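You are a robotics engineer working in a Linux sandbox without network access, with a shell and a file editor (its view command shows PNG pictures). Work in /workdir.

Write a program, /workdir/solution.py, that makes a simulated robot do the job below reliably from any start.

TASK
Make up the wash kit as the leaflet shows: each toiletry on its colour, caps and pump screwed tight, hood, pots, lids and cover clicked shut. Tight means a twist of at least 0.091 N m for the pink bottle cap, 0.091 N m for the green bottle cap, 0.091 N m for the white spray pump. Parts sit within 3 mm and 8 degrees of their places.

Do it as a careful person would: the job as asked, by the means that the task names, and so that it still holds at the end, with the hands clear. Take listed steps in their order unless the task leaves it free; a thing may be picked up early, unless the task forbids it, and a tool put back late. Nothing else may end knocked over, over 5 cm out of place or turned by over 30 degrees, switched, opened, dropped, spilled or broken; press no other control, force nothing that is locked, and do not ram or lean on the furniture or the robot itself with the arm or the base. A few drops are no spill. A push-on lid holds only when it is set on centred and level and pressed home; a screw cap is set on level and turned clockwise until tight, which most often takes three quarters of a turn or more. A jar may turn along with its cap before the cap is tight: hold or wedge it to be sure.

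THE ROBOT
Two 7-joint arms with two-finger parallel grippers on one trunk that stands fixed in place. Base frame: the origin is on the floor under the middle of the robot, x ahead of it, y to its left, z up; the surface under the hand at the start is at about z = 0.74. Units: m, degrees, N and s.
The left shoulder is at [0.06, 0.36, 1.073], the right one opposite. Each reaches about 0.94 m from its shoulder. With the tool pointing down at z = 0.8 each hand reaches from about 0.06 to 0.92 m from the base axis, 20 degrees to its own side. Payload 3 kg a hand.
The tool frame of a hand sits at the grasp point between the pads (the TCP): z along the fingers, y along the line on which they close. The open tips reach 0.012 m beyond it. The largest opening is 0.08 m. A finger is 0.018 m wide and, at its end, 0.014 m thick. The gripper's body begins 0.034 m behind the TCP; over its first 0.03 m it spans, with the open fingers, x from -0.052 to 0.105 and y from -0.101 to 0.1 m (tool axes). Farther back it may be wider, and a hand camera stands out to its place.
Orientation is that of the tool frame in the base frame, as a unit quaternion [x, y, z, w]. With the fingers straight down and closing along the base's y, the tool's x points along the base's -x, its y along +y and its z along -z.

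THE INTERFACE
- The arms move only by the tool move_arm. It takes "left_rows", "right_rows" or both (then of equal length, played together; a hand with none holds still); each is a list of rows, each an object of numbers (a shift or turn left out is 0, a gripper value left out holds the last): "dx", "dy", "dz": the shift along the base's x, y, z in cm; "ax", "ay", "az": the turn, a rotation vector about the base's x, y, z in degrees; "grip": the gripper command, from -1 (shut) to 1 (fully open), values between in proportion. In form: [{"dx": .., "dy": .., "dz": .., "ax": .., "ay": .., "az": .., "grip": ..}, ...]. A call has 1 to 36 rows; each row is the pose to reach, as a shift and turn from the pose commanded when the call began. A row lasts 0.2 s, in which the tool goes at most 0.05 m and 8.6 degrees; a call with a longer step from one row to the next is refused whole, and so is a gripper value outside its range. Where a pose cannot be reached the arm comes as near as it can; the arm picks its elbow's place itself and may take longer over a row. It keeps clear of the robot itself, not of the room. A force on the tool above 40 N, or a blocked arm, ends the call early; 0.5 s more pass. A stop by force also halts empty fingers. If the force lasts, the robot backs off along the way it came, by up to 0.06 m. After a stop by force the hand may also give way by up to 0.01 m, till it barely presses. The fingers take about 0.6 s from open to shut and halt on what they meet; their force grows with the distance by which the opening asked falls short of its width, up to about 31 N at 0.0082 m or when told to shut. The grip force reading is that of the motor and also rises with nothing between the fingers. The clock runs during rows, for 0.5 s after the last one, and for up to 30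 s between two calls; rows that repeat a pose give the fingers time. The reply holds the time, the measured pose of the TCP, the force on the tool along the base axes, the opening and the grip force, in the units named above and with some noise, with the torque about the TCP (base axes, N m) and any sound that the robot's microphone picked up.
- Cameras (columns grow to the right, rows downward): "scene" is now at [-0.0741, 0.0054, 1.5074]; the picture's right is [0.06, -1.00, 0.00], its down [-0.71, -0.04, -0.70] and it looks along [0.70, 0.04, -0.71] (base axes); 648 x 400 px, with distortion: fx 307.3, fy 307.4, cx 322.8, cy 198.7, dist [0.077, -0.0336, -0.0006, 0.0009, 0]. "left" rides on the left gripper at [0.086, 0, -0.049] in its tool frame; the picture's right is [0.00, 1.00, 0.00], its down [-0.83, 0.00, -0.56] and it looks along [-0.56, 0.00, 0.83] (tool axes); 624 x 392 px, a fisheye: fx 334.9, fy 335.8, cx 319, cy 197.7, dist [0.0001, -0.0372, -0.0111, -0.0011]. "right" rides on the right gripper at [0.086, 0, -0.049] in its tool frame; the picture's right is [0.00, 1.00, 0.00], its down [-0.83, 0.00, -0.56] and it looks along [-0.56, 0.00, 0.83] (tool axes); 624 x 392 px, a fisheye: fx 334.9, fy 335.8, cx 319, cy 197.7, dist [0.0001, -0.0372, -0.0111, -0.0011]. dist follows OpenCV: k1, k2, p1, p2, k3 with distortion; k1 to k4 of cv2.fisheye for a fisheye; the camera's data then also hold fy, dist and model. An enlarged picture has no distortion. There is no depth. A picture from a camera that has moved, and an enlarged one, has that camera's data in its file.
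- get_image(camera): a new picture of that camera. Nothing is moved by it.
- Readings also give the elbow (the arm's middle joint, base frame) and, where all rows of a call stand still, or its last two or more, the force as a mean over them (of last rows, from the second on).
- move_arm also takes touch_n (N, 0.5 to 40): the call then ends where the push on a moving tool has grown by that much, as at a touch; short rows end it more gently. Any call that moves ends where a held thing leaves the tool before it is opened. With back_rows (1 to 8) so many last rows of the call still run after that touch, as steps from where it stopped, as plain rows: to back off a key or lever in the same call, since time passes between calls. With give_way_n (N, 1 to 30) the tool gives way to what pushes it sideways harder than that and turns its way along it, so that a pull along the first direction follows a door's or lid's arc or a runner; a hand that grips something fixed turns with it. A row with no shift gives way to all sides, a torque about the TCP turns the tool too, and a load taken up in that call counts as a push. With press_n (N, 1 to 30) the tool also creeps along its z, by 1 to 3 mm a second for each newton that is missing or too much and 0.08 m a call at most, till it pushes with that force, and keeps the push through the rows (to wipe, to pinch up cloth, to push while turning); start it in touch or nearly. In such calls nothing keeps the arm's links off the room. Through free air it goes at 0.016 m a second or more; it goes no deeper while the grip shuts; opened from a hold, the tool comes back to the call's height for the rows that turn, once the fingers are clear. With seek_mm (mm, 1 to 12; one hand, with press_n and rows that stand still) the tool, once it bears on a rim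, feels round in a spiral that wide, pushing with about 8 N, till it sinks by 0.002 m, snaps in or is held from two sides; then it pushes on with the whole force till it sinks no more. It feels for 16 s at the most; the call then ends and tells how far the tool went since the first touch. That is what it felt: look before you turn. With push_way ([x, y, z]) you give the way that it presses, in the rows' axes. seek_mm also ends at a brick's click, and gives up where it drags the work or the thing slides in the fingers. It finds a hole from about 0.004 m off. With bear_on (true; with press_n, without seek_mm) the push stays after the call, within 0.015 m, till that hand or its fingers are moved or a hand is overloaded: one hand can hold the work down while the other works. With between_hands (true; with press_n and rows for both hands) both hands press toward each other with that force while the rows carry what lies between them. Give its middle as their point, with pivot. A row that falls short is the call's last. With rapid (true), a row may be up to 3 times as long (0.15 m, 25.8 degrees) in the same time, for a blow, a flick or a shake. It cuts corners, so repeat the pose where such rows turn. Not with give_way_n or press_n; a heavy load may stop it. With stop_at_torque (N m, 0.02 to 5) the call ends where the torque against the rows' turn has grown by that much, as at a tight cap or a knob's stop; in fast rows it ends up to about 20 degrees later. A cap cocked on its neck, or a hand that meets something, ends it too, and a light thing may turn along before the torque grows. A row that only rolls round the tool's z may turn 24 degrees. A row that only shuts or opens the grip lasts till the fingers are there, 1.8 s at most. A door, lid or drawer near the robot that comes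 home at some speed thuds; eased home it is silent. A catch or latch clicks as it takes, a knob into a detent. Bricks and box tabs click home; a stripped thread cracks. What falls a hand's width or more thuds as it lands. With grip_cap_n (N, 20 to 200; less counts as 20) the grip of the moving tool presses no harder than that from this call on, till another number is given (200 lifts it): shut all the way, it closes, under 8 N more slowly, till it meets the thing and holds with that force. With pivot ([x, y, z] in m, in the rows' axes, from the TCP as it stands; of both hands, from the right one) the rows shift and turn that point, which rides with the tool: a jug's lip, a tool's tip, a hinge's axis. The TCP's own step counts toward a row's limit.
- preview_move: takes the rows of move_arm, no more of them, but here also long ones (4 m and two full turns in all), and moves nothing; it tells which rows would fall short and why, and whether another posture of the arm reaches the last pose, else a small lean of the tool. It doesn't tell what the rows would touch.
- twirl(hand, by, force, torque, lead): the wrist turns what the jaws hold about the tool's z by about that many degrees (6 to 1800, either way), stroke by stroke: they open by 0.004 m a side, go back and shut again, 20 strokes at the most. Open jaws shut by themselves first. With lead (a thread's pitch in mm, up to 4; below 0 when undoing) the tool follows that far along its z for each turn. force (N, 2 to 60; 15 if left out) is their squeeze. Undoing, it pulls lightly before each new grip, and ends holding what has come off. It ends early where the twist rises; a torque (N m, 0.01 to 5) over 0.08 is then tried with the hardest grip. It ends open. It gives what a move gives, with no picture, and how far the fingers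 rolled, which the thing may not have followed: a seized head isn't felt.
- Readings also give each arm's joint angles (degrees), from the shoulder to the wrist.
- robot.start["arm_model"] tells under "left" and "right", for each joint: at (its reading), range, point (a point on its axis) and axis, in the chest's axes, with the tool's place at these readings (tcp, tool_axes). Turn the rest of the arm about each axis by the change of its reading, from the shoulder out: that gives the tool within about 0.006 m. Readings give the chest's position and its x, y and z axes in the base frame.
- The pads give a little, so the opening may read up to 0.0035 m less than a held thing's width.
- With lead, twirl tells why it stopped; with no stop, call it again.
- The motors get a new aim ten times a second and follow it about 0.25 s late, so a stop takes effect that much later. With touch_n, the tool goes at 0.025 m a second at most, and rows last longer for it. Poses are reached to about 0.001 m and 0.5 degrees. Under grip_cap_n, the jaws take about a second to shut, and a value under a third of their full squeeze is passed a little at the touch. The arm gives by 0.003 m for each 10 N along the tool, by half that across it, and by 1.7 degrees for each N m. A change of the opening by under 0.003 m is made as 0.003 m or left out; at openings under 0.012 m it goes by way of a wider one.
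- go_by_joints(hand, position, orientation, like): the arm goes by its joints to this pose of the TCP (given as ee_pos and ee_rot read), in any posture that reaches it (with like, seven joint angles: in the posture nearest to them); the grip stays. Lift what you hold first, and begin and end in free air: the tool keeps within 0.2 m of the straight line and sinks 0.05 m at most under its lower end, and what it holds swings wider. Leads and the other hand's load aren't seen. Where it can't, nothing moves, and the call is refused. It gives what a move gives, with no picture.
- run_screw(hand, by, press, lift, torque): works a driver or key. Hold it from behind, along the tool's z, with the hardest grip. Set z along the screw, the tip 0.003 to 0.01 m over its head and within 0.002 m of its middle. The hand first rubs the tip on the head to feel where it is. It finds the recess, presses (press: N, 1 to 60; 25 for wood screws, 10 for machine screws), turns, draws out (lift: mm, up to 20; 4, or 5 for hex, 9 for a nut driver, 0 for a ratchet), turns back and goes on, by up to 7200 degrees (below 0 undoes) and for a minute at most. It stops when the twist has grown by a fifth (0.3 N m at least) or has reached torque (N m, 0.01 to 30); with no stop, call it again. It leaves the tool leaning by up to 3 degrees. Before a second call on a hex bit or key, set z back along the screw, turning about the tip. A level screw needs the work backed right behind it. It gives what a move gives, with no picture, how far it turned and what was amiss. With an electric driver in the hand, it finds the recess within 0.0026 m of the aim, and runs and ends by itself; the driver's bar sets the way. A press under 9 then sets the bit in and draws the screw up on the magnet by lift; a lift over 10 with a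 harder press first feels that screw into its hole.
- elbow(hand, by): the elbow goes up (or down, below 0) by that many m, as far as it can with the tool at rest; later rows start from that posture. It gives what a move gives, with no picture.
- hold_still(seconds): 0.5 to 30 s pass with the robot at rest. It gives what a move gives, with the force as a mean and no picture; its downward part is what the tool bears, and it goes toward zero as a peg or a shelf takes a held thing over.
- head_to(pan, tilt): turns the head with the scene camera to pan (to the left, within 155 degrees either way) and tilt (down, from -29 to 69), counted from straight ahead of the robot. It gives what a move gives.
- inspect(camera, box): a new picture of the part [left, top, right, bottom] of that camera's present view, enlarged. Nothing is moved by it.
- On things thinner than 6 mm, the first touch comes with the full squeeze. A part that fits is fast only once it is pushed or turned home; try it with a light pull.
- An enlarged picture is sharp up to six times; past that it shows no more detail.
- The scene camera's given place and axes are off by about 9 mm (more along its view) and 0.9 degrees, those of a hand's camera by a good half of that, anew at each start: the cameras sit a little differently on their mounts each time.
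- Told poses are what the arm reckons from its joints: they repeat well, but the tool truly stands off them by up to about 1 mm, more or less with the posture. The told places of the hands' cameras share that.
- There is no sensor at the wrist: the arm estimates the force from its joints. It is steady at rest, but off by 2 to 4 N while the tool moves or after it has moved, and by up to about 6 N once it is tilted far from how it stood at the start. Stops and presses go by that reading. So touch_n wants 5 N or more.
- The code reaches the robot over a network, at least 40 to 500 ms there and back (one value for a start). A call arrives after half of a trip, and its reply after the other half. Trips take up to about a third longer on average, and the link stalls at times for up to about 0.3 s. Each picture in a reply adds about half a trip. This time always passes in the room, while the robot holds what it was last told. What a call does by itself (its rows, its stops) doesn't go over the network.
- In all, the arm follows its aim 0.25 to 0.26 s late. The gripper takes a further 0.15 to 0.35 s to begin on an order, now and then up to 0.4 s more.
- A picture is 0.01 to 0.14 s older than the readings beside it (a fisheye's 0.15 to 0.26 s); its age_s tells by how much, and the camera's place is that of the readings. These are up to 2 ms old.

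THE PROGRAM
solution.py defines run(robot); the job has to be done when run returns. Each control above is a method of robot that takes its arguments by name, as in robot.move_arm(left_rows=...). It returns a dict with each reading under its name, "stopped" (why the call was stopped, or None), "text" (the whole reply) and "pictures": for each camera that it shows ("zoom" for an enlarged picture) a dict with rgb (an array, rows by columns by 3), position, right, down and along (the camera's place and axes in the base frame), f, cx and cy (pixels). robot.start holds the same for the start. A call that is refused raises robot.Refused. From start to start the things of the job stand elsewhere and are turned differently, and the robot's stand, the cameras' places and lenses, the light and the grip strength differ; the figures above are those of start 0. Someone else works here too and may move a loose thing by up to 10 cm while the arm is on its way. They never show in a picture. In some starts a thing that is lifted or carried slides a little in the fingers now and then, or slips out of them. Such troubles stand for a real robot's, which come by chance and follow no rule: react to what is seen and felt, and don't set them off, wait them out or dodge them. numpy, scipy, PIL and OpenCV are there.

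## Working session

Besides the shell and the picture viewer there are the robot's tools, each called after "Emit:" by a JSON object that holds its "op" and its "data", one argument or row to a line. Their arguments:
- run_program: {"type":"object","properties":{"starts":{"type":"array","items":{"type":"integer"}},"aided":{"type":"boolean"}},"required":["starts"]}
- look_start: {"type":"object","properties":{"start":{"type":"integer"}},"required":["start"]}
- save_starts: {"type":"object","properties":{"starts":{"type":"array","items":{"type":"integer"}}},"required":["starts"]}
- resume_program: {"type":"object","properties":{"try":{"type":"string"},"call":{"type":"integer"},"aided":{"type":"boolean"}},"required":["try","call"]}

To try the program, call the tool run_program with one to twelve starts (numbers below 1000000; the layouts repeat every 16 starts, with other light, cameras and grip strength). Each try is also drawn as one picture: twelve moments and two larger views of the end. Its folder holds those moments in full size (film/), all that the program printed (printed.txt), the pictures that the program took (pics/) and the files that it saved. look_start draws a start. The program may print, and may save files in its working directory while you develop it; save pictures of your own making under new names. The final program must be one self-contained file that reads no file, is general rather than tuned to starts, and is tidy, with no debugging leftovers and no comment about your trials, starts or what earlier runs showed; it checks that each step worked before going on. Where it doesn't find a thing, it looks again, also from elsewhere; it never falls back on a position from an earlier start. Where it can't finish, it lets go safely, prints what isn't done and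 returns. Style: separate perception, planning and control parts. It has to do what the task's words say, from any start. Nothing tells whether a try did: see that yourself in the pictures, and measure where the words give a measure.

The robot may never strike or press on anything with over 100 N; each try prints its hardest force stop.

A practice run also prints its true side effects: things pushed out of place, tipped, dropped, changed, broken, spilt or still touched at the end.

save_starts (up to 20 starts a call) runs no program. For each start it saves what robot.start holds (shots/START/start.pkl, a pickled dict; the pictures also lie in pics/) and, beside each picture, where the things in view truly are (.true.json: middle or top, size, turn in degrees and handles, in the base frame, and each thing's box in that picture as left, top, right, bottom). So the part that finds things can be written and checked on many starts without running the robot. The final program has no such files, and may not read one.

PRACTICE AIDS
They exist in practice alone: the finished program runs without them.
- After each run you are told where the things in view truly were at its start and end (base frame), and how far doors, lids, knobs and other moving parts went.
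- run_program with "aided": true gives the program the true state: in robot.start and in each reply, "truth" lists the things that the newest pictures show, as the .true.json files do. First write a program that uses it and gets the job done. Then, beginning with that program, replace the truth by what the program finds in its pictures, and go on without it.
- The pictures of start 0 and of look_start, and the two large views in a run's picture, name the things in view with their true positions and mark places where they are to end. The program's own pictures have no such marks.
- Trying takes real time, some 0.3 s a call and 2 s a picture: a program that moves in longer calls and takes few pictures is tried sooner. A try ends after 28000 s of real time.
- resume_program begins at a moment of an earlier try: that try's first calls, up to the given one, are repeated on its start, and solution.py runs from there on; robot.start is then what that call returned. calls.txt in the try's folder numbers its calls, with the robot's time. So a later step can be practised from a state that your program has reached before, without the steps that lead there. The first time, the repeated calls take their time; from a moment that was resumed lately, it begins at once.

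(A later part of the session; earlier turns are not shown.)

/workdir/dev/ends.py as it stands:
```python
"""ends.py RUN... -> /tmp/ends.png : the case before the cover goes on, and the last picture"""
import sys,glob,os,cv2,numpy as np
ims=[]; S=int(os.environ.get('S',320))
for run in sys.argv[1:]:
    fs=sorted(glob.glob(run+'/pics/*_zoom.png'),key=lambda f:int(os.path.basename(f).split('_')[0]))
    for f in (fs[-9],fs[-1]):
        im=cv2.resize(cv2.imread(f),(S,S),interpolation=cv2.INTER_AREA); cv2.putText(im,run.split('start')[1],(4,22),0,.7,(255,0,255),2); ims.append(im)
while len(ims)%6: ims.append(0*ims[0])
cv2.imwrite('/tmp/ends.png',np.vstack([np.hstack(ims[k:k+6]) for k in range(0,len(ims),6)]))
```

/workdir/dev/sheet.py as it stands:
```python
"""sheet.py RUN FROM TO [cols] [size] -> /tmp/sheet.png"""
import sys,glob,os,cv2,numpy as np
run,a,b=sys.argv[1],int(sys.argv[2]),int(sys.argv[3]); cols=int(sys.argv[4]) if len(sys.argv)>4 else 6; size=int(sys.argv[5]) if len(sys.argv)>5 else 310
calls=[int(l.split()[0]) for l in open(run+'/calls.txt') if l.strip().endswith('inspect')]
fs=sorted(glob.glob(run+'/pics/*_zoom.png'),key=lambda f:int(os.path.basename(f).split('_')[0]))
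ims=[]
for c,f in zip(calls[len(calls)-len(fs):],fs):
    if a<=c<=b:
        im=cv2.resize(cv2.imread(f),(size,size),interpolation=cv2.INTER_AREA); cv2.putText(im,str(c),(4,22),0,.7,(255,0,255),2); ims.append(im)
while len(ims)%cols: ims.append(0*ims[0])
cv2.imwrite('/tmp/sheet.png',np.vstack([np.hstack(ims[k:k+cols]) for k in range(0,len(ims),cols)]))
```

Emit:
{"op": "run_program", "data": {
  "starts": [134,120,136,137,138,139,140,141,142,143,144,145]
}}

```text
start 134: the program ran to its end; ended at 375 s after 202 calls; force stops 0; side effects: none; picture: runs/059_start134/film.png
truly, at the start (base frame, m): grey wash case middle [0.756, -0.02, 0.752], turned -72.0 degrees; long divider middle [0.864, 0.257, 0.757], turned -92.0 degrees; short divider middle [0.824, 0.258, 0.757], turned -92.0 degrees; short divider middle [0.784, 0.259, 0.757], turned -92.0 degrees; pink travel bottle middle [0.696, 0.131, 0.777], turned -94.0 degrees; white bottle nozzle middle [0.692, -0.228, 0.756], turned -93.0 degrees; green travel bottle middle [0.69, 0.219, 0.777], turned -82.0 degrees; white bottle nozzle middle [0.688, -0.286, 0.756], turned -93.0 degrees; blue spray bottle middle [0.667, 0.313, 0.777], turned -66.0 degrees; orange cream pot middle [0.563, 0.069, 0.753], turned -84.0 degrees; yellow soap holder middle [0.553, 0.258, 0.748], turned -88.0 degrees; small soap cake middle [0.559, 0.352, 0.75], turned -96.0 degrees; small black tube middle [0.614, 0.399, 0.784], turned -71.0 degrees; pink bottle cap middle [0.559, -0.218, 0.752], turned -129.0 degrees; green bottle cap middle [0.631, -0.158, 0.752], turned -99.0 degrees; white spray pump middle [0.684, -0.364, 0.795], turned -93.0 degrees
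truly, at the end (base frame, m): grey wash case middle [0.671, 0.001, 0.752], turned -90.0 degrees; long divider middle [0.672, 0.001, 0.753], turned -90.0 degrees; short divider middle [0.671, 0.028, 0.753], turned 0.0 degrees; short divider middle [0.759, 0.26, 0.757], turned -92.0 degrees; pink travel bottle middle [0.696, 0.131, 0.777], turned -94.0 degrees; white bottle nozzle middle [0.692, -0.228, 0.756], turned -93.0 degrees; green travel bottle middle [0.707, 0.275, 0.778], turned -86.0 degrees; white bottle nozzle middle [0.688, -0.286, 0.756], turned -93.0 degrees; blue spray bottle middle [0.667, 0.313, 0.777], turned -66.0 degrees; orange cream pot middle [0.563, 0.069, 0.753], turned -84.0 degrees; yellow soap holder middle [0.553, 0.258, 0.748], turned -88.0 degrees; small soap cake middle [0.559, 0.352, 0.75], turned -96.0 degrees; small black tube middle [0.614, 0.399, 0.784], turned -71.0 degrees; pink bottle cap middle [0.559, -0.218, 0.752], turned -129.0 degrees; green bottle cap middle [0.631, -0.158, 0.752], turned -99.0 degrees; white spray pump middle [0.684, -0.364, 0.795], turned -93.0 degrees
Stopped: the fingers met something beside the second short divider.
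Not done: second short divider, pink bottle, green bottle, blue bottle, first nozzle, second nozzle, pump, pink cap, green cap, hood, soap holder, orange pot, tube, soap, purple pot, soap lid, pot lid, cover.

start 120: the program ran to its end; ended at 1573 s after 875 calls; force stops 0; side effects: none; picture: runs/059_start120/film.png
truly, at the start (base frame, m): grey wash case middle [0.698, 0.003, 0.752], turned -103.0 degrees; long divider middle [0.902, 0.158, 0.757], turned -89.0 degrees; short divider middle [0.862, 0.157, 0.757], turned -89.0 degrees; short divider middle [0.822, 0.157, 0.757], turned -89.0 degrees; pink travel bottle middle [0.576, 0.06, 0.777], turned -56.0 degrees; white bottle nozzle middle [0.677, -0.235, 0.756], turned -93.0 degrees; green travel bottle middle [0.743, 0.202, 0.777], turned -92.0 degrees; white bottle nozzle middle [0.675, -0.293, 0.756], turned -93.0 degrees; blue spray bottle middle [0.689, 0.329, 0.777], turned -103.0 degrees; orange cream pot middle [0.622, 0.168, 0.753], turned -86.0 degrees; yellow soap holder middle [0.592, 0.262, 0.748], turned -54.0 degrees; small soap cake middle [0.696, 0.27, 0.75], turned -100.0 degrees; small black tube middle [0.569, 0.416, 0.784], turned -97.0 degrees; pink bottle cap middle [0.651, -0.135, 0.752], turned -73.0 degrees; green bottle cap middle [0.564, -0.044, 0.752], turned -59.0 degrees; white spray pump middle [0.671, -0.37, 0.795], turned -93.0 degrees
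truly, at the end (base frame, m): grey wash case middle [0.684, -0.027, 0.752], turned -104.0 degrees; long divider middle [0.684, -0.027, 0.753], turned 76.0 degrees; short divider middle [0.69, -0.001, 0.753], turned -14.0 degrees; short divider middle [0.677, -0.053, 0.753], turned -14.0 degrees; pink travel bottle middle [0.724, 0.019, 0.781], turned -105.0 degrees; white bottle nozzle middle [0.724, 0.019, 0.819], turned -96.0 degrees; green travel bottle middle [0.711, -0.033, 0.781], turned -104.0 degrees; white bottle nozzle middle [0.711, -0.034, 0.819], turned -14.0 degrees; blue spray bottle middle [0.697, -0.086, 0.781], turned -106.0 degrees; orange cream pot middle [0.67, 0.032, 0.757], turned -85.0 degrees; yellow soap holder middle [0.656, -0.02, 0.752], turned -104.0 degrees; small soap cake middle [0.656, -0.018, 0.758], turned -16.0 degrees; small black tube middle [0.644, -0.073, 0.788], turned -104.0 degrees; pink bottle cap middle [0.724, 0.019, 0.819], turned -136.0 degrees; green bottle cap middle [0.711, -0.033, 0.819], turned -57.0 degrees; white spray pump middle [0.697, -0.086, 0.796], turned -94.0 degrees
The wash kit is made up.

start 136: the program ran to its end; ended at 1721 s after 934 calls; force stops 1, the hardest at 40 N; side effects: none; picture: runs/059_start136/film.png
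truly, at the start (base frame, m): grey wash case middle [0.698, 0.003, 0.752], turned -103.0 degrees; long divider middle [0.902, 0.158, 0.757], turned -89.0 degrees; short divider middle [0.862, 0.157, 0.757], turned -89.0 degrees; short divider middle [0.822, 0.157, 0.757], turned -89.0 degrees; pink travel bottle middle [0.576, 0.06, 0.777], turned -56.0 degrees; white bottle nozzle middle [0.677, -0.235, 0.756], turned -93.0 degrees; green travel bottle middle [0.743, 0.202, 0.777], turned -92.0 degrees; white bottle nozzle middle [0.675, -0.293, 0.756], turned -93.0 degrees; blue spray bottle middle [0.689, 0.329, 0.777], turned -103.0 degrees; orange cream pot middle [0.622, 0.168, 0.753], turned -86.0 degrees; yellow soap holder middle [0.592, 0.262, 0.748], turned -54.0 degrees; small soap cake middle [0.696, 0.27, 0.75], turned -100.0 degrees; small black tube middle [0.569, 0.416, 0.784], turned -97.0 degrees; pink bottle cap middle [0.651, -0.135, 0.752], turned -73.0 degrees; green bottle cap middle [0.564, -0.044, 0.752], turned -59.0 degrees; white spray pump middle [0.671, -0.37, 0.795], turned -93.0 degrees
truly, at the end (base frame, m): grey wash case middle [0.654, 0.001, 0.752], turned -83.0 degrees; long divider middle [0.654, 0.002, 0.753], turned -83.0 degrees; short divider middle [0.65, 0.028, 0.753], turned 7.0 degrees; short divider middle [0.656, -0.026, 0.753], turned 7.0 degrees; pink travel bottle middle [0.675, 0.058, 0.781], turned -83.0 degrees; white bottle nozzle middle [0.675, 0.057, 0.819], turned -85.0 degrees; green travel bottle middle [0.681, 0.004, 0.781], turned -83.0 degrees; white bottle nozzle middle [0.681, 0.005, 0.819], turned -6.0 degrees; blue spray bottle middle [0.687, -0.05, 0.781], turned -84.0 degrees; orange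 cream pot middle [0.621, 0.052, 0.757], turned -95.0 degrees; yellow soap holder middle [0.626, -0.002, 0.752], turned -84.0 degrees; small soap cake middle [0.624, -0.002, 0.758], turned -173.0 degrees; small black tube middle [0.633, -0.057, 0.788], turned -83.0 degrees; pink bottle cap middle [0.675, 0.058, 0.819], turned -66.0 degrees; green bottle cap middle [0.681, 0.004, 0.819], turned -50.0 degrees; white spray pump middle [0.687, -0.05, 0.796], turned -103.0 degrees
The wash kit is made up.

start 137: the program ran to its end; ended at 1412 s after 781 calls; force stops 0; side effects: none; picture: runs/059_start137/film.png
truly, at the start (base frame, m): grey wash case middle [0.775, -0.003, 0.752], turned -63.0 degrees; long divider middle [0.838, 0.251, 0.757], turned -85.0 degrees; short divider middle [0.798, 0.248, 0.757], turned -85.0 degrees; short divider middle [0.758, 0.245, 0.757], turned -85.0 degrees; pink travel bottle middle [0.584, 0.042, 0.777], turned -77.0 degrees; white bottle nozzle middle [0.731, -0.268, 0.756], turned -92.0 degrees; green travel bottle middle [0.671, 0.179, 0.777], turned -94.0 degrees; white bottle nozzle middle [0.729, -0.326, 0.756], turned -92.0 degrees; blue spray bottle middle [0.683, 0.268, 0.777], turned -72.0 degrees; orange cream pot middle [0.586, 0.127, 0.753], turned -118.0 degrees; yellow soap holder middle [0.592, 0.217, 0.748], turned -93.0 degrees; small soap cake middle [0.581, 0.309, 0.75], turned -71.0 degrees; small black tube middle [0.611, 0.451, 0.784], turned -84.0 degrees; pink bottle cap middle [0.671, -0.153, 0.752], turned -119.0 degrees; green bottle cap middle [0.573, -0.15, 0.752], turned -69.0 degrees; white spray pump middle [0.726, -0.404, 0.795], turned -92.0 degrees
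truly, at the end (base frame, m): grey wash case middle [0.673, 0.0, 0.752], turned -98.0 degrees; long divider middle [0.673, 0.001, 0.753], turned -98.0 degrees; short divider middle [0.677, 0.027, 0.753], turned 172.0 degrees; short divider middle [0.669, -0.026, 0.753], turned -8.0 degrees; pink travel bottle middle [0.708, 0.05, 0.781], turned -99.0 degrees; white bottle nozzle middle [0.707, 0.05, 0.819], turned -79.0 degrees; green travel bottle middle [0.7, -0.003, 0.781], turned -100.0 degrees; white bottle nozzle middle [0.699, -0.003, 0.819], turned -145.0 degrees; blue spray bottle middle [0.692, -0.057, 0.781], turned -97.0 degrees; orange cream pot middle [0.653, 0.057, 0.757], turned -125.0 degrees; yellow soap holder middle [0.645, 0.004, 0.752], turned -97.0 degrees; small soap cake middle [0.646, 0.002, 0.758], turned -5.0 degrees; small black tube middle [0.639, -0.049, 0.788], turned -98.0 degrees; pink bottle cap middle [0.708, 0.05, 0.819], turned -129.0 degrees; green bottle cap middle [0.7, -0.003, 0.819], turned -76.0 degrees; white spray pump middle [0.692, -0.057, 0.796], turned -99.0 degrees
The wash kit is made up.

start 138: the program ran to its end; ended at 1520 s after 846 calls; force stops 0; side effects: none; picture: runs/059_start138/film.png
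truly, at the start (base frame, m): grey wash case middle [0.737, -0.017, 0.752], turned -88.0 degrees; long divider middle [0.856, 0.237, 0.757], turned -93.0 degrees; short divider middle [0.816, 0.239, 0.757], turned -93.0 degrees; short divider middle [0.776, 0.242, 0.757], turned -93.0 degrees; pink travel bottle middle [0.612, 0.064, 0.777], turned -83.0 degrees; white bottle nozzle middle [0.668, -0.233, 0.756], turned -83.0 degrees; green travel bottle middle [0.69, 0.209, 0.777], turned -94.0 degrees; white bottle nozzle middle [0.675, -0.291, 0.756], turned -83.0 degrees; blue spray bottle middle [0.69, 0.308, 0.777], turned -60.0 degrees; orange cream pot middle [0.622, 0.14, 0.753], turned -80.0 degrees; yellow soap holder middle [0.596, 0.253, 0.748], turned -95.0 degrees; small soap cake middle [0.612, 0.312, 0.75], turned -88.0 degrees; small black tube middle [0.65, 0.461, 0.784], turned -79.0 degrees; pink bottle cap middle [0.65, -0.145, 0.752], turned -52.0 degrees; green bottle cap middle [0.591, -0.045, 0.752], turned -90.0 degrees; white spray pump middle [0.684, -0.368, 0.795], turned -83.0 degrees
truly, at the end (base frame, m): grey wash case middle [0.672, 0.004, 0.752], turned -84.0 degrees; long divider middle [0.673, 0.004, 0.753], turned -84.0 degrees; short divider middle [0.669, 0.031, 0.753], turned 6.0 degrees; short divider middle [0.675, -0.023, 0.753], turned 6.0 degrees; pink travel bottle middle [0.694, 0.061, 0.781], turned -84.0 degrees; white bottle nozzle middle [0.694, 0.061, 0.819], turned -85.0 degrees; green travel bottle middle [0.699, 0.008, 0.781], turned -84.0 degrees; white bottle nozzle middle [0.699, 0.008, 0.819], turned -85.0 degrees; blue spray bottle middle [0.705, -0.047, 0.781], turned -83.0 degrees; orange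 cream pot middle [0.639, 0.054, 0.757], turned -89.0 degrees; yellow soap holder middle [0.645, 0.003, 0.752], turned -174.0 degrees; small soap cake middle [0.644, 0.004, 0.758], turned -174.0 degrees; small black tube middle [0.651, -0.053, 0.788], turned -84.0 degrees; pink bottle cap middle [0.694, 0.061, 0.819], turned -45.0 degrees; green bottle cap middle [0.699, 0.008, 0.819], turned -81.0 degrees; white spray pump middle [0.705, -0.047, 0.797], turned -18.0 degrees
The wash kit is made up.

start 139: the program ran to its end; ended at 1741 s after 921 calls; force stops 0; side effects: none; picture: runs/059_start139/film.png
truly, at the start (base frame, m): grey wash case middle [0.721, 0.02, 0.752], turned -91.0 degrees; long divider middle [0.92, 0.285, 0.757], turned -111.0 degrees; short divider middle [0.882, 0.299, 0.757], turned -111.0 degrees; short divider middle [0.845, 0.313, 0.757], turned -111.0 degrees; pink travel bottle middle [0.587, 0.058, 0.777], turned -77.0 degrees; white bottle nozzle middle [0.691, -0.146, 0.756], turned -92.0 degrees; green travel bottle middle [0.664, 0.173, 0.777], turned -100.0 degrees; white bottle nozzle middle [0.689, -0.204, 0.756], turned -92.0 degrees; blue spray bottle middle [0.706, 0.293, 0.777], turned -103.0 degrees; orange cream pot middle [0.584, 0.161, 0.753], turned -92.0 degrees; yellow soap holder middle [0.569, 0.25, 0.748], turned -87.0 degrees; small soap cake middle [0.588, 0.322, 0.75], turned -134.0 degrees; small black tube middle [0.612, 0.416, 0.784], turned -50.0 degrees; pink bottle cap middle [0.56, -0.252, 0.752], turned -128.0 degrees; green bottle cap middle [0.617, -0.132, 0.752], turned -55.0 degrees; white spray pump middle [0.686, -0.282, 0.795], turned -92.0 degrees
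truly, at the end (base frame, m): grey wash case middle [0.672, 0.002, 0.752], turned -97.0 degrees; long divider middle [0.673, 0.003, 0.753], turned -97.0 degrees; short divider middle [0.676, 0.029, 0.753], turned -7.0 degrees; short divider middle [0.669, -0.024, 0.753], turned -8.0 degrees; pink travel bottle middle [0.707, 0.053, 0.781], turned -98.0 degrees; white bottle nozzle middle [0.707, 0.052, 0.819], turned -102.0 degrees; green travel bottle middle [0.7, 0.0, 0.781], turned -97.0 degrees; white bottle nozzle middle [0.7, 0.0, 0.819], turned -20.0 degrees; blue spray bottle middle [0.692, -0.054, 0.781], turned -96.0 degrees; orange cream pot middle [0.653, 0.06, 0.757], turned -101.0 degrees; yellow soap holder middle [0.645, 0.007, 0.752], turned -98.0 degrees; small soap cake middle [0.644, 0.007, 0.758], turned 82.0 degrees; small black tube middle [0.639, -0.048, 0.788], turned -98.0 degrees; pink bottle cap middle [0.707, 0.053, 0.819], turned -137.0 degrees; green bottle cap middle [0.7, 0.0, 0.819], turned -60.0 degrees; white spray pump middle [0.692, -0.054, 0.796], turned -114.0 degrees
Not done: tube.

start 140: the program ran to its end; ended at 1561 s after 862 calls; force stops 0; side effects: none; picture: runs/059_start140/film.png
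truly, at the start (base frame, m): grey wash case middle [0.737, -0.024, 0.752], turned -102.0 degrees; long divider middle [0.85, 0.205, 0.757], turned -82.0 degrees; short divider middle [0.81, 0.199, 0.757], turned -82.0 degrees; short divider middle [0.77, 0.193, 0.757], turned -82.0 degrees; pink travel bottle middle [0.572, 0.029, 0.777], turned -89.0 degrees; white bottle nozzle middle [0.69, -0.268, 0.756], turned -89.0 degrees; green travel bottle middle [0.674, 0.231, 0.777], turned -97.0 degrees; white bottle nozzle middle [0.692, -0.326, 0.756], turned -89.0 degrees; blue spray bottle middle [0.771, 0.358, 0.777], turned -64.0 degrees; orange cream pot middle [0.595, 0.148, 0.753], turned -62.0 degrees; yellow soap holder middle [0.601, 0.235, 0.748], turned -79.0 degrees; small soap cake middle [0.658, 0.305, 0.75], turned -127.0 degrees; small black tube middle [0.618, 0.455, 0.784], turned -86.0 degrees; pink bottle cap middle [0.55, -0.14, 0.752], turned -109.0 degrees; green bottle cap middle [0.625, -0.143, 0.752], turned -82.0 degrees; white spray pump middle [0.693, -0.404, 0.795], turned -89.0 degrees
truly, at the end (base frame, m): grey wash case middle [0.672, 0.001, 0.752], turned -91.0 degrees; long divider middle [0.672, 0.001, 0.753], turned -91.0 degrees; short divider middle [0.672, 0.029, 0.753], turned 0.0 degrees; short divider middle [0.672, -0.026, 0.753], turned -1.0 degrees; pink travel bottle middle [0.699, 0.055, 0.781], turned -91.0 degrees; white bottle nozzle middle [0.699, 0.054, 0.819], turned -78.0 degrees; green travel bottle middle [0.7, 0.001, 0.781], turned -92.0 degrees; white bottle nozzle middle [0.7, 0.001, 0.819], turned -31.0 degrees; blue spray bottle middle [0.698, -0.053, 0.781], turned -91.0 degrees; orange cream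 pot middle [0.644, 0.055, 0.757], turned -122.0 degrees; yellow soap holder middle [0.644, 0.003, 0.752], turned -92.0 degrees; small soap cake middle [0.644, 0.004, 0.758], turned -4.0 degrees; small black tube middle [0.645, -0.053, 0.788], turned -91.0 degrees; pink bottle cap middle [0.699, 0.055, 0.819], turned -110.0 degrees; green bottle cap middle [0.7, 0.001, 0.819], turned -84.0 degrees; white spray pump middle [0.698, -0.053, 0.796], turned -93.0 degrees
The wash kit is made up.

start 141: the program ran to its end; ended at 1905 s after 972 calls; force stops 1, the hardest at 51 N; side effects: none; picture: runs/059_start141/film.png
truly, at the start (base frame, m): grey wash case middle [0.742, -0.008, 0.752], turned -109.0 degrees; long divider middle [0.843, 0.259, 0.757], turned -85.0 degrees; short divider middle [0.803, 0.255, 0.757], turned -85.0 degrees; short divider middle [0.763, 0.251, 0.757], turned -85.0 degrees; pink travel bottle middle [0.66, 0.147, 0.777], turned -94.0 degrees; white bottle nozzle middle [0.699, -0.215, 0.756], turned -96.0 degrees; green travel bottle middle [0.698, 0.224, 0.777], turned -100.0 degrees; white bottle nozzle middle [0.693, -0.273, 0.756], turned -96.0 degrees; blue spray bottle middle [0.673, 0.286, 0.777], turned -91.0 degrees; orange cream pot middle [0.598, 0.158, 0.753], turned -88.0 degrees; yellow soap holder middle [0.572, 0.24, 0.748], turned -81.0 degrees; small soap cake middle [0.574, 0.327, 0.75], turned -97.0 degrees; small black tube middle [0.628, 0.438, 0.784], turned -45.0 degrees; pink bottle cap middle [0.603, -0.248, 0.752], turned -118.0 degrees; green bottle cap middle [0.581, -0.15, 0.752], turned -99.0 degrees; white spray pump middle [0.685, -0.35, 0.795], turned -96.0 degrees
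truly, at the end (base frame, m): grey wash case middle [0.672, 0.005, 0.752], turned -91.0 degrees; long divider middle [0.673, 0.005, 0.753], turned -91.0 degrees; short divider middle [0.673, 0.032, 0.753], turned -1.0 degrees; short divider middle [0.671, -0.022, 0.753], turned -1.0 degrees; pink travel bottle middle [0.701, 0.059, 0.781], turned -91.0 degrees; white bottle nozzle middle [0.701, 0.059, 0.819], turned -70.0 degrees; green travel bottle middle [0.7, 0.005, 0.781], turned -92.0 degrees; white bottle nozzle middle [0.7, 0.005, 0.819], turned -45.0 degrees; blue spray bottle middle [0.698, -0.049, 0.781], turned -90.0 degrees; orange cream pot middle [0.647, 0.059, 0.757], turned -89.0 degrees; yellow soap holder middle [0.645, 0.006, 0.752], turned -91.0 degrees; small soap cake middle [0.646, 0.005, 0.758], turned 0.0 degrees; small black tube middle [0.645, -0.049, 0.788], turned -91.0 degrees; pink bottle cap middle [0.701, 0.059, 0.819], turned -121.0 degrees; green bottle cap middle [0.7, 0.005, 0.819], turned -97.0 degrees; white spray pump middle [0.698, -0.049, 0.797], turned -80.0 degrees
The wash kit is made up.

start 142: the program ran to its end; ended at 1717 s after 914 calls; force stops 0; side effects: none; picture: runs/059_start142/film.png
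truly, at the start (base frame, m): grey wash case middle [0.765, 0.016, 0.752], turned -88.0 degrees; long divider middle [0.882, 0.326, 0.757], turned -71.0 degrees; short divider middle [0.845, 0.313, 0.757], turned -71.0 degrees; short divider middle [0.807, 0.3, 0.757], turned -71.0 degrees; pink travel bottle middle [0.732, 0.158, 0.777], turned -57.0 degrees; white bottle nozzle middle [0.696, -0.14, 0.756], turned -98.0 degrees; green travel bottle middle [0.678, 0.225, 0.777], turned -96.0 degrees; white bottle nozzle middle [0.689, -0.197, 0.756], turned -98.0 degrees; blue spray bottle middle [0.715, 0.29, 0.777], turned -76.0 degrees; orange cream pot middle [0.65, 0.072, 0.753], turned -91.0 degrees; yellow soap holder middle [0.596, 0.164, 0.748], turned -93.0 degrees; small soap cake middle [0.634, 0.323, 0.75], turned -90.0 degrees; small black tube middle [0.64, 0.428, 0.784], turned -86.0 degrees; pink bottle cap middle [0.612, -0.229, 0.752], turned -127.0 degrees; green bottle cap middle [0.595, -0.168, 0.752], turned -100.0 degrees; white spray pump middle [0.678, -0.275, 0.795], turned -98.0 degrees
truly, at the end (base frame, m): grey wash case middle [0.672, 0.003, 0.752], turned -91.0 degrees; long divider middle [0.672, 0.003, 0.753], turned -91.0 degrees; short divider middle [0.673, 0.03, 0.753], turned -1.0 degrees; short divider middle [0.671, -0.024, 0.753], turned -1.0 degrees; pink travel bottle middle [0.702, 0.056, 0.781], turned -91.0 degrees; white bottle nozzle middle [0.702, 0.056, 0.819], turned -107.0 degrees; green travel bottle middle [0.7, 0.002, 0.781], turned -92.0 degrees; white bottle nozzle middle [0.7, 0.003, 0.819], turned -27.0 degrees; blue spray bottle middle [0.698, -0.052, 0.781], turned -91.0 degrees; orange cream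 pot middle [0.646, 0.057, 0.757], turned -109.0 degrees; yellow soap holder middle [0.646, 0.003, 0.752], turned -91.0 degrees; small soap cake middle [0.644, 0.002, 0.758], turned 179.0 degrees; small black tube middle [0.645, -0.051, 0.788], turned -92.0 degrees; pink bottle cap middle [0.702, 0.056, 0.819], turned -114.0 degrees; green bottle cap middle [0.7, 0.002, 0.819], turned -99.0 degrees; white spray pump middle [0.698, -0.052, 0.796], turned -106.0 degrees
The wash kit is made up.

start 143: the program ran to its end; ended at 1829 s after 981 calls; force stops 0; side effects: none; picture: runs/059_start143/film.png
truly, at the start (base frame, m): grey wash case middle [0.692, 0.013, 0.752], turned -96.0 degrees; long divider middle [0.891, 0.308, 0.757], turned -96.0 degrees; short divider middle [0.852, 0.312, 0.757], turned -96.0 degrees; short divider middle [0.812, 0.316, 0.757], turned -96.0 degrees; pink travel bottle middle [0.707, 0.165, 0.777], turned -67.0 degrees; white bottle nozzle middle [0.688, -0.259, 0.756], turned -96.0 degrees; green travel bottle middle [0.665, 0.245, 0.777], turned -93.0 degrees; white bottle nozzle middle [0.682, -0.317, 0.756], turned -96.0 degrees; blue spray bottle middle [0.657, 0.321, 0.777], turned -82.0 degrees; orange cream pot middle [0.551, 0.03, 0.753], turned -96.0 degrees; yellow soap holder middle [0.603, 0.206, 0.748], turned -83.0 degrees; small soap cake middle [0.557, 0.333, 0.75], turned -108.0 degrees; small black tube middle [0.568, 0.393, 0.784], turned -76.0 degrees; pink bottle cap middle [0.659, -0.181, 0.752], turned -103.0 degrees; green bottle cap middle [0.584, -0.205, 0.752], turned -106.0 degrees; white spray pump middle [0.674, -0.394, 0.795], turned -96.0 degrees
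truly, at the end (base frame, m): grey wash case middle [0.672, 0.005, 0.752], turned -91.0 degrees; long divider middle [0.672, 0.005, 0.753], turned -91.0 degrees; short divider middle [0.673, 0.032, 0.753], turned -1.0 degrees; short divider middle [0.671, -0.022, 0.753], turned -1.0 degrees; pink travel bottle middle [0.7, 0.059, 0.781], turned -91.0 degrees; white bottle nozzle middle [0.7, 0.059, 0.819], turned -79.0 degrees; green travel bottle middle [0.7, 0.005, 0.781], turned -92.0 degrees; white bottle nozzle middle [0.7, 0.004, 0.819], turned -122.0 degrees; blue spray bottle middle [0.698, -0.049, 0.781], turned -90.0 degrees; orange cream pot middle [0.646, 0.06, 0.757], turned -95.0 degrees; yellow soap holder middle [0.645, 0.005, 0.752], turned -91.0 degrees; small soap cake middle [0.646, 0.005, 0.758], turned 179.0 degrees; small black tube middle [0.645, -0.048, 0.788], turned -92.0 degrees; pink bottle cap middle [0.7, 0.059, 0.819], turned -100.0 degrees; green bottle cap middle [0.7, 0.005, 0.819], turned -107.0 degrees; white spray pump middle [0.698, -0.049, 0.796], turned -91.0 degrees
The wash kit is made up.

start 144: the program ran to its end; ended at 1866 s after 973 calls; force stops 0; side effects: none; picture: runs/059_start144/film.png
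truly, at the start (base frame, m): grey wash case middle [0.72, -0.003, 0.752], turned -55.0 degrees; long divider middle [0.888, 0.297, 0.757], turned -117.0 degrees; short divider middle [0.853, 0.316, 0.757], turned -117.0 degrees; short divider middle [0.817, 0.334, 0.757], turned -117.0 degrees; pink travel bottle middle [0.567, 0.065, 0.777], turned -73.0 degrees; white bottle nozzle middle [0.681, -0.214, 0.756], turned -85.0 degrees; green travel bottle middle [0.789, 0.15, 0.777], turned -55.0 degrees; white bottle nozzle middle [0.686, -0.272, 0.756], turned -85.0 degrees; blue spray bottle middle [0.665, 0.259, 0.777], turned -74.0 degrees; orange cream pot middle [0.679, 0.166, 0.753], turned -98.0 degrees; yellow soap holder middle [0.592, 0.154, 0.748], turned -71.0 degrees; small soap cake middle [0.564, 0.346, 0.75], turned -91.0 degrees; small black tube middle [0.552, 0.409, 0.784], turned -63.0 degrees; pink bottle cap middle [0.62, -0.215, 0.752], turned -86.0 degrees; green bottle cap middle [0.627, -0.144, 0.752], turned -59.0 degrees; white spray pump middle [0.693, -0.35, 0.795], turned -85.0 degrees
truly, at the end (base frame, m): grey wash case middle [0.672, 0.001, 0.752], turned -91.0 degrees; long divider middle [0.673, 0.0, 0.753], turned -91.0 degrees; short divider middle [0.673, 0.028, 0.753], turned 179.0 degrees; short divider middle [0.671, -0.027, 0.753], turned 179.0 degrees; pink travel bottle middle [0.701, 0.054, 0.781], turned -92.0 degrees; white bottle nozzle middle [0.701, 0.054, 0.819], turned -99.0 degrees; green travel bottle middle [0.7, -0.001, 0.781], turned -91.0 degrees; white bottle nozzle middle [0.7, -0.001, 0.819], turned -110.0 degrees; blue spray bottle middle [0.698, -0.054, 0.781], turned -91.0 degrees; orange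 cream pot middle [0.646, 0.055, 0.757], turned -101.0 degrees; yellow soap holder middle [0.644, 0.001, 0.752], turned -91.0 degrees; small soap cake middle [0.643, 0.0, 0.758], turned 176.0 degrees; small black tube middle [0.645, -0.053, 0.788], turned -91.0 degrees; pink bottle cap middle [0.701, 0.054, 0.819], turned -74.0 degrees; green bottle cap middle [0.7, -0.001, 0.819], turned -54.0 degrees; white spray pump middle [0.698, -0.054, 0.796], turned -92.0 degrees
The wash kit is made up.

start 145: the program ran to its end; ended at 1801 s after 843 calls; force stops 0; side effects: none; picture: runs/059_start145/film.png
truly, at the start (base frame, m): grey wash case middle [0.697, -0.019, 0.752], turned -86.0 degrees; long divider middle [0.896, 0.296, 0.757], turned -93.0 degrees; short divider middle [0.856, 0.298, 0.757], turned -93.0 degrees; short divider middle [0.816, 0.3, 0.757], turned -93.0 degrees; pink travel bottle middle [0.802, 0.049, 0.777], turned -90.0 degrees; white bottle nozzle middle [0.677, -0.212, 0.756], turned -84.0 degrees; green travel bottle middle [0.831, 0.147, 0.777], turned -74.0 degrees; white bottle nozzle middle [0.684, -0.269, 0.756], turned -84.0 degrees; blue spray bottle middle [0.726, 0.236, 0.777], turned -83.0 degrees; orange cream pot middle [0.636, 0.144, 0.753], turned -81.0 degrees; yellow soap holder middle [0.558, 0.181, 0.748], turned -90.0 degrees; small soap cake middle [0.67, 0.232, 0.75], turned -96.0 degrees; small black tube middle [0.715, 0.45, 0.784], turned -74.0 degrees; pink bottle cap middle [0.585, -0.107, 0.752], turned -128.0 degrees; green bottle cap middle [0.566, -0.177, 0.752], turned -75.0 degrees; white spray pump middle [0.692, -0.347, 0.795], turned -84.0 degrees
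truly, at the end (base frame, m): grey wash case middle [0.674, 0.001, 0.752], turned -90.0 degrees; long divider middle [0.675, 0.001, 0.753], turned -90.0 degrees; short divider middle [0.674, 0.028, 0.753], turned 0.0 degrees; short divider middle [0.674, -0.026, 0.753], turned -1.0 degrees; pink travel bottle middle [0.703, 0.055, 0.781], turned -92.0 degrees; white bottle nozzle middle [0.703, 0.054, 0.819], turned -79.0 degrees; green travel bottle middle [0.701, 0.001, 0.781], turned -92.0 degrees; white bottle nozzle middle [0.7, 0.001, 0.819], turned -17.0 degrees; blue spray bottle middle [0.701, -0.053, 0.781], turned -91.0 degrees; orange cream pot middle [0.647, 0.055, 0.757], turned -82.0 degrees; yellow soap holder middle [0.646, 0.0, 0.752], turned -90.0 degrees; small soap cake middle [0.647, -0.001, 0.758], turned 177.0 degrees; small black tube middle [0.646, -0.052, 0.788], turned -92.0 degrees; pink bottle cap middle [0.703, 0.055, 0.819], turned -132.0 degrees; green bottle cap middle [0.701, 0.001, 0.819], turned -79.0 degrees; white spray pump middle [0.701, -0.053, 0.796], turned -94.0 degrees
The wash kit is made up.
```

```bash
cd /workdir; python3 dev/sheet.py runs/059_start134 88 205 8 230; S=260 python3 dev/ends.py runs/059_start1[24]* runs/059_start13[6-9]
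```

```text
(no output)
```

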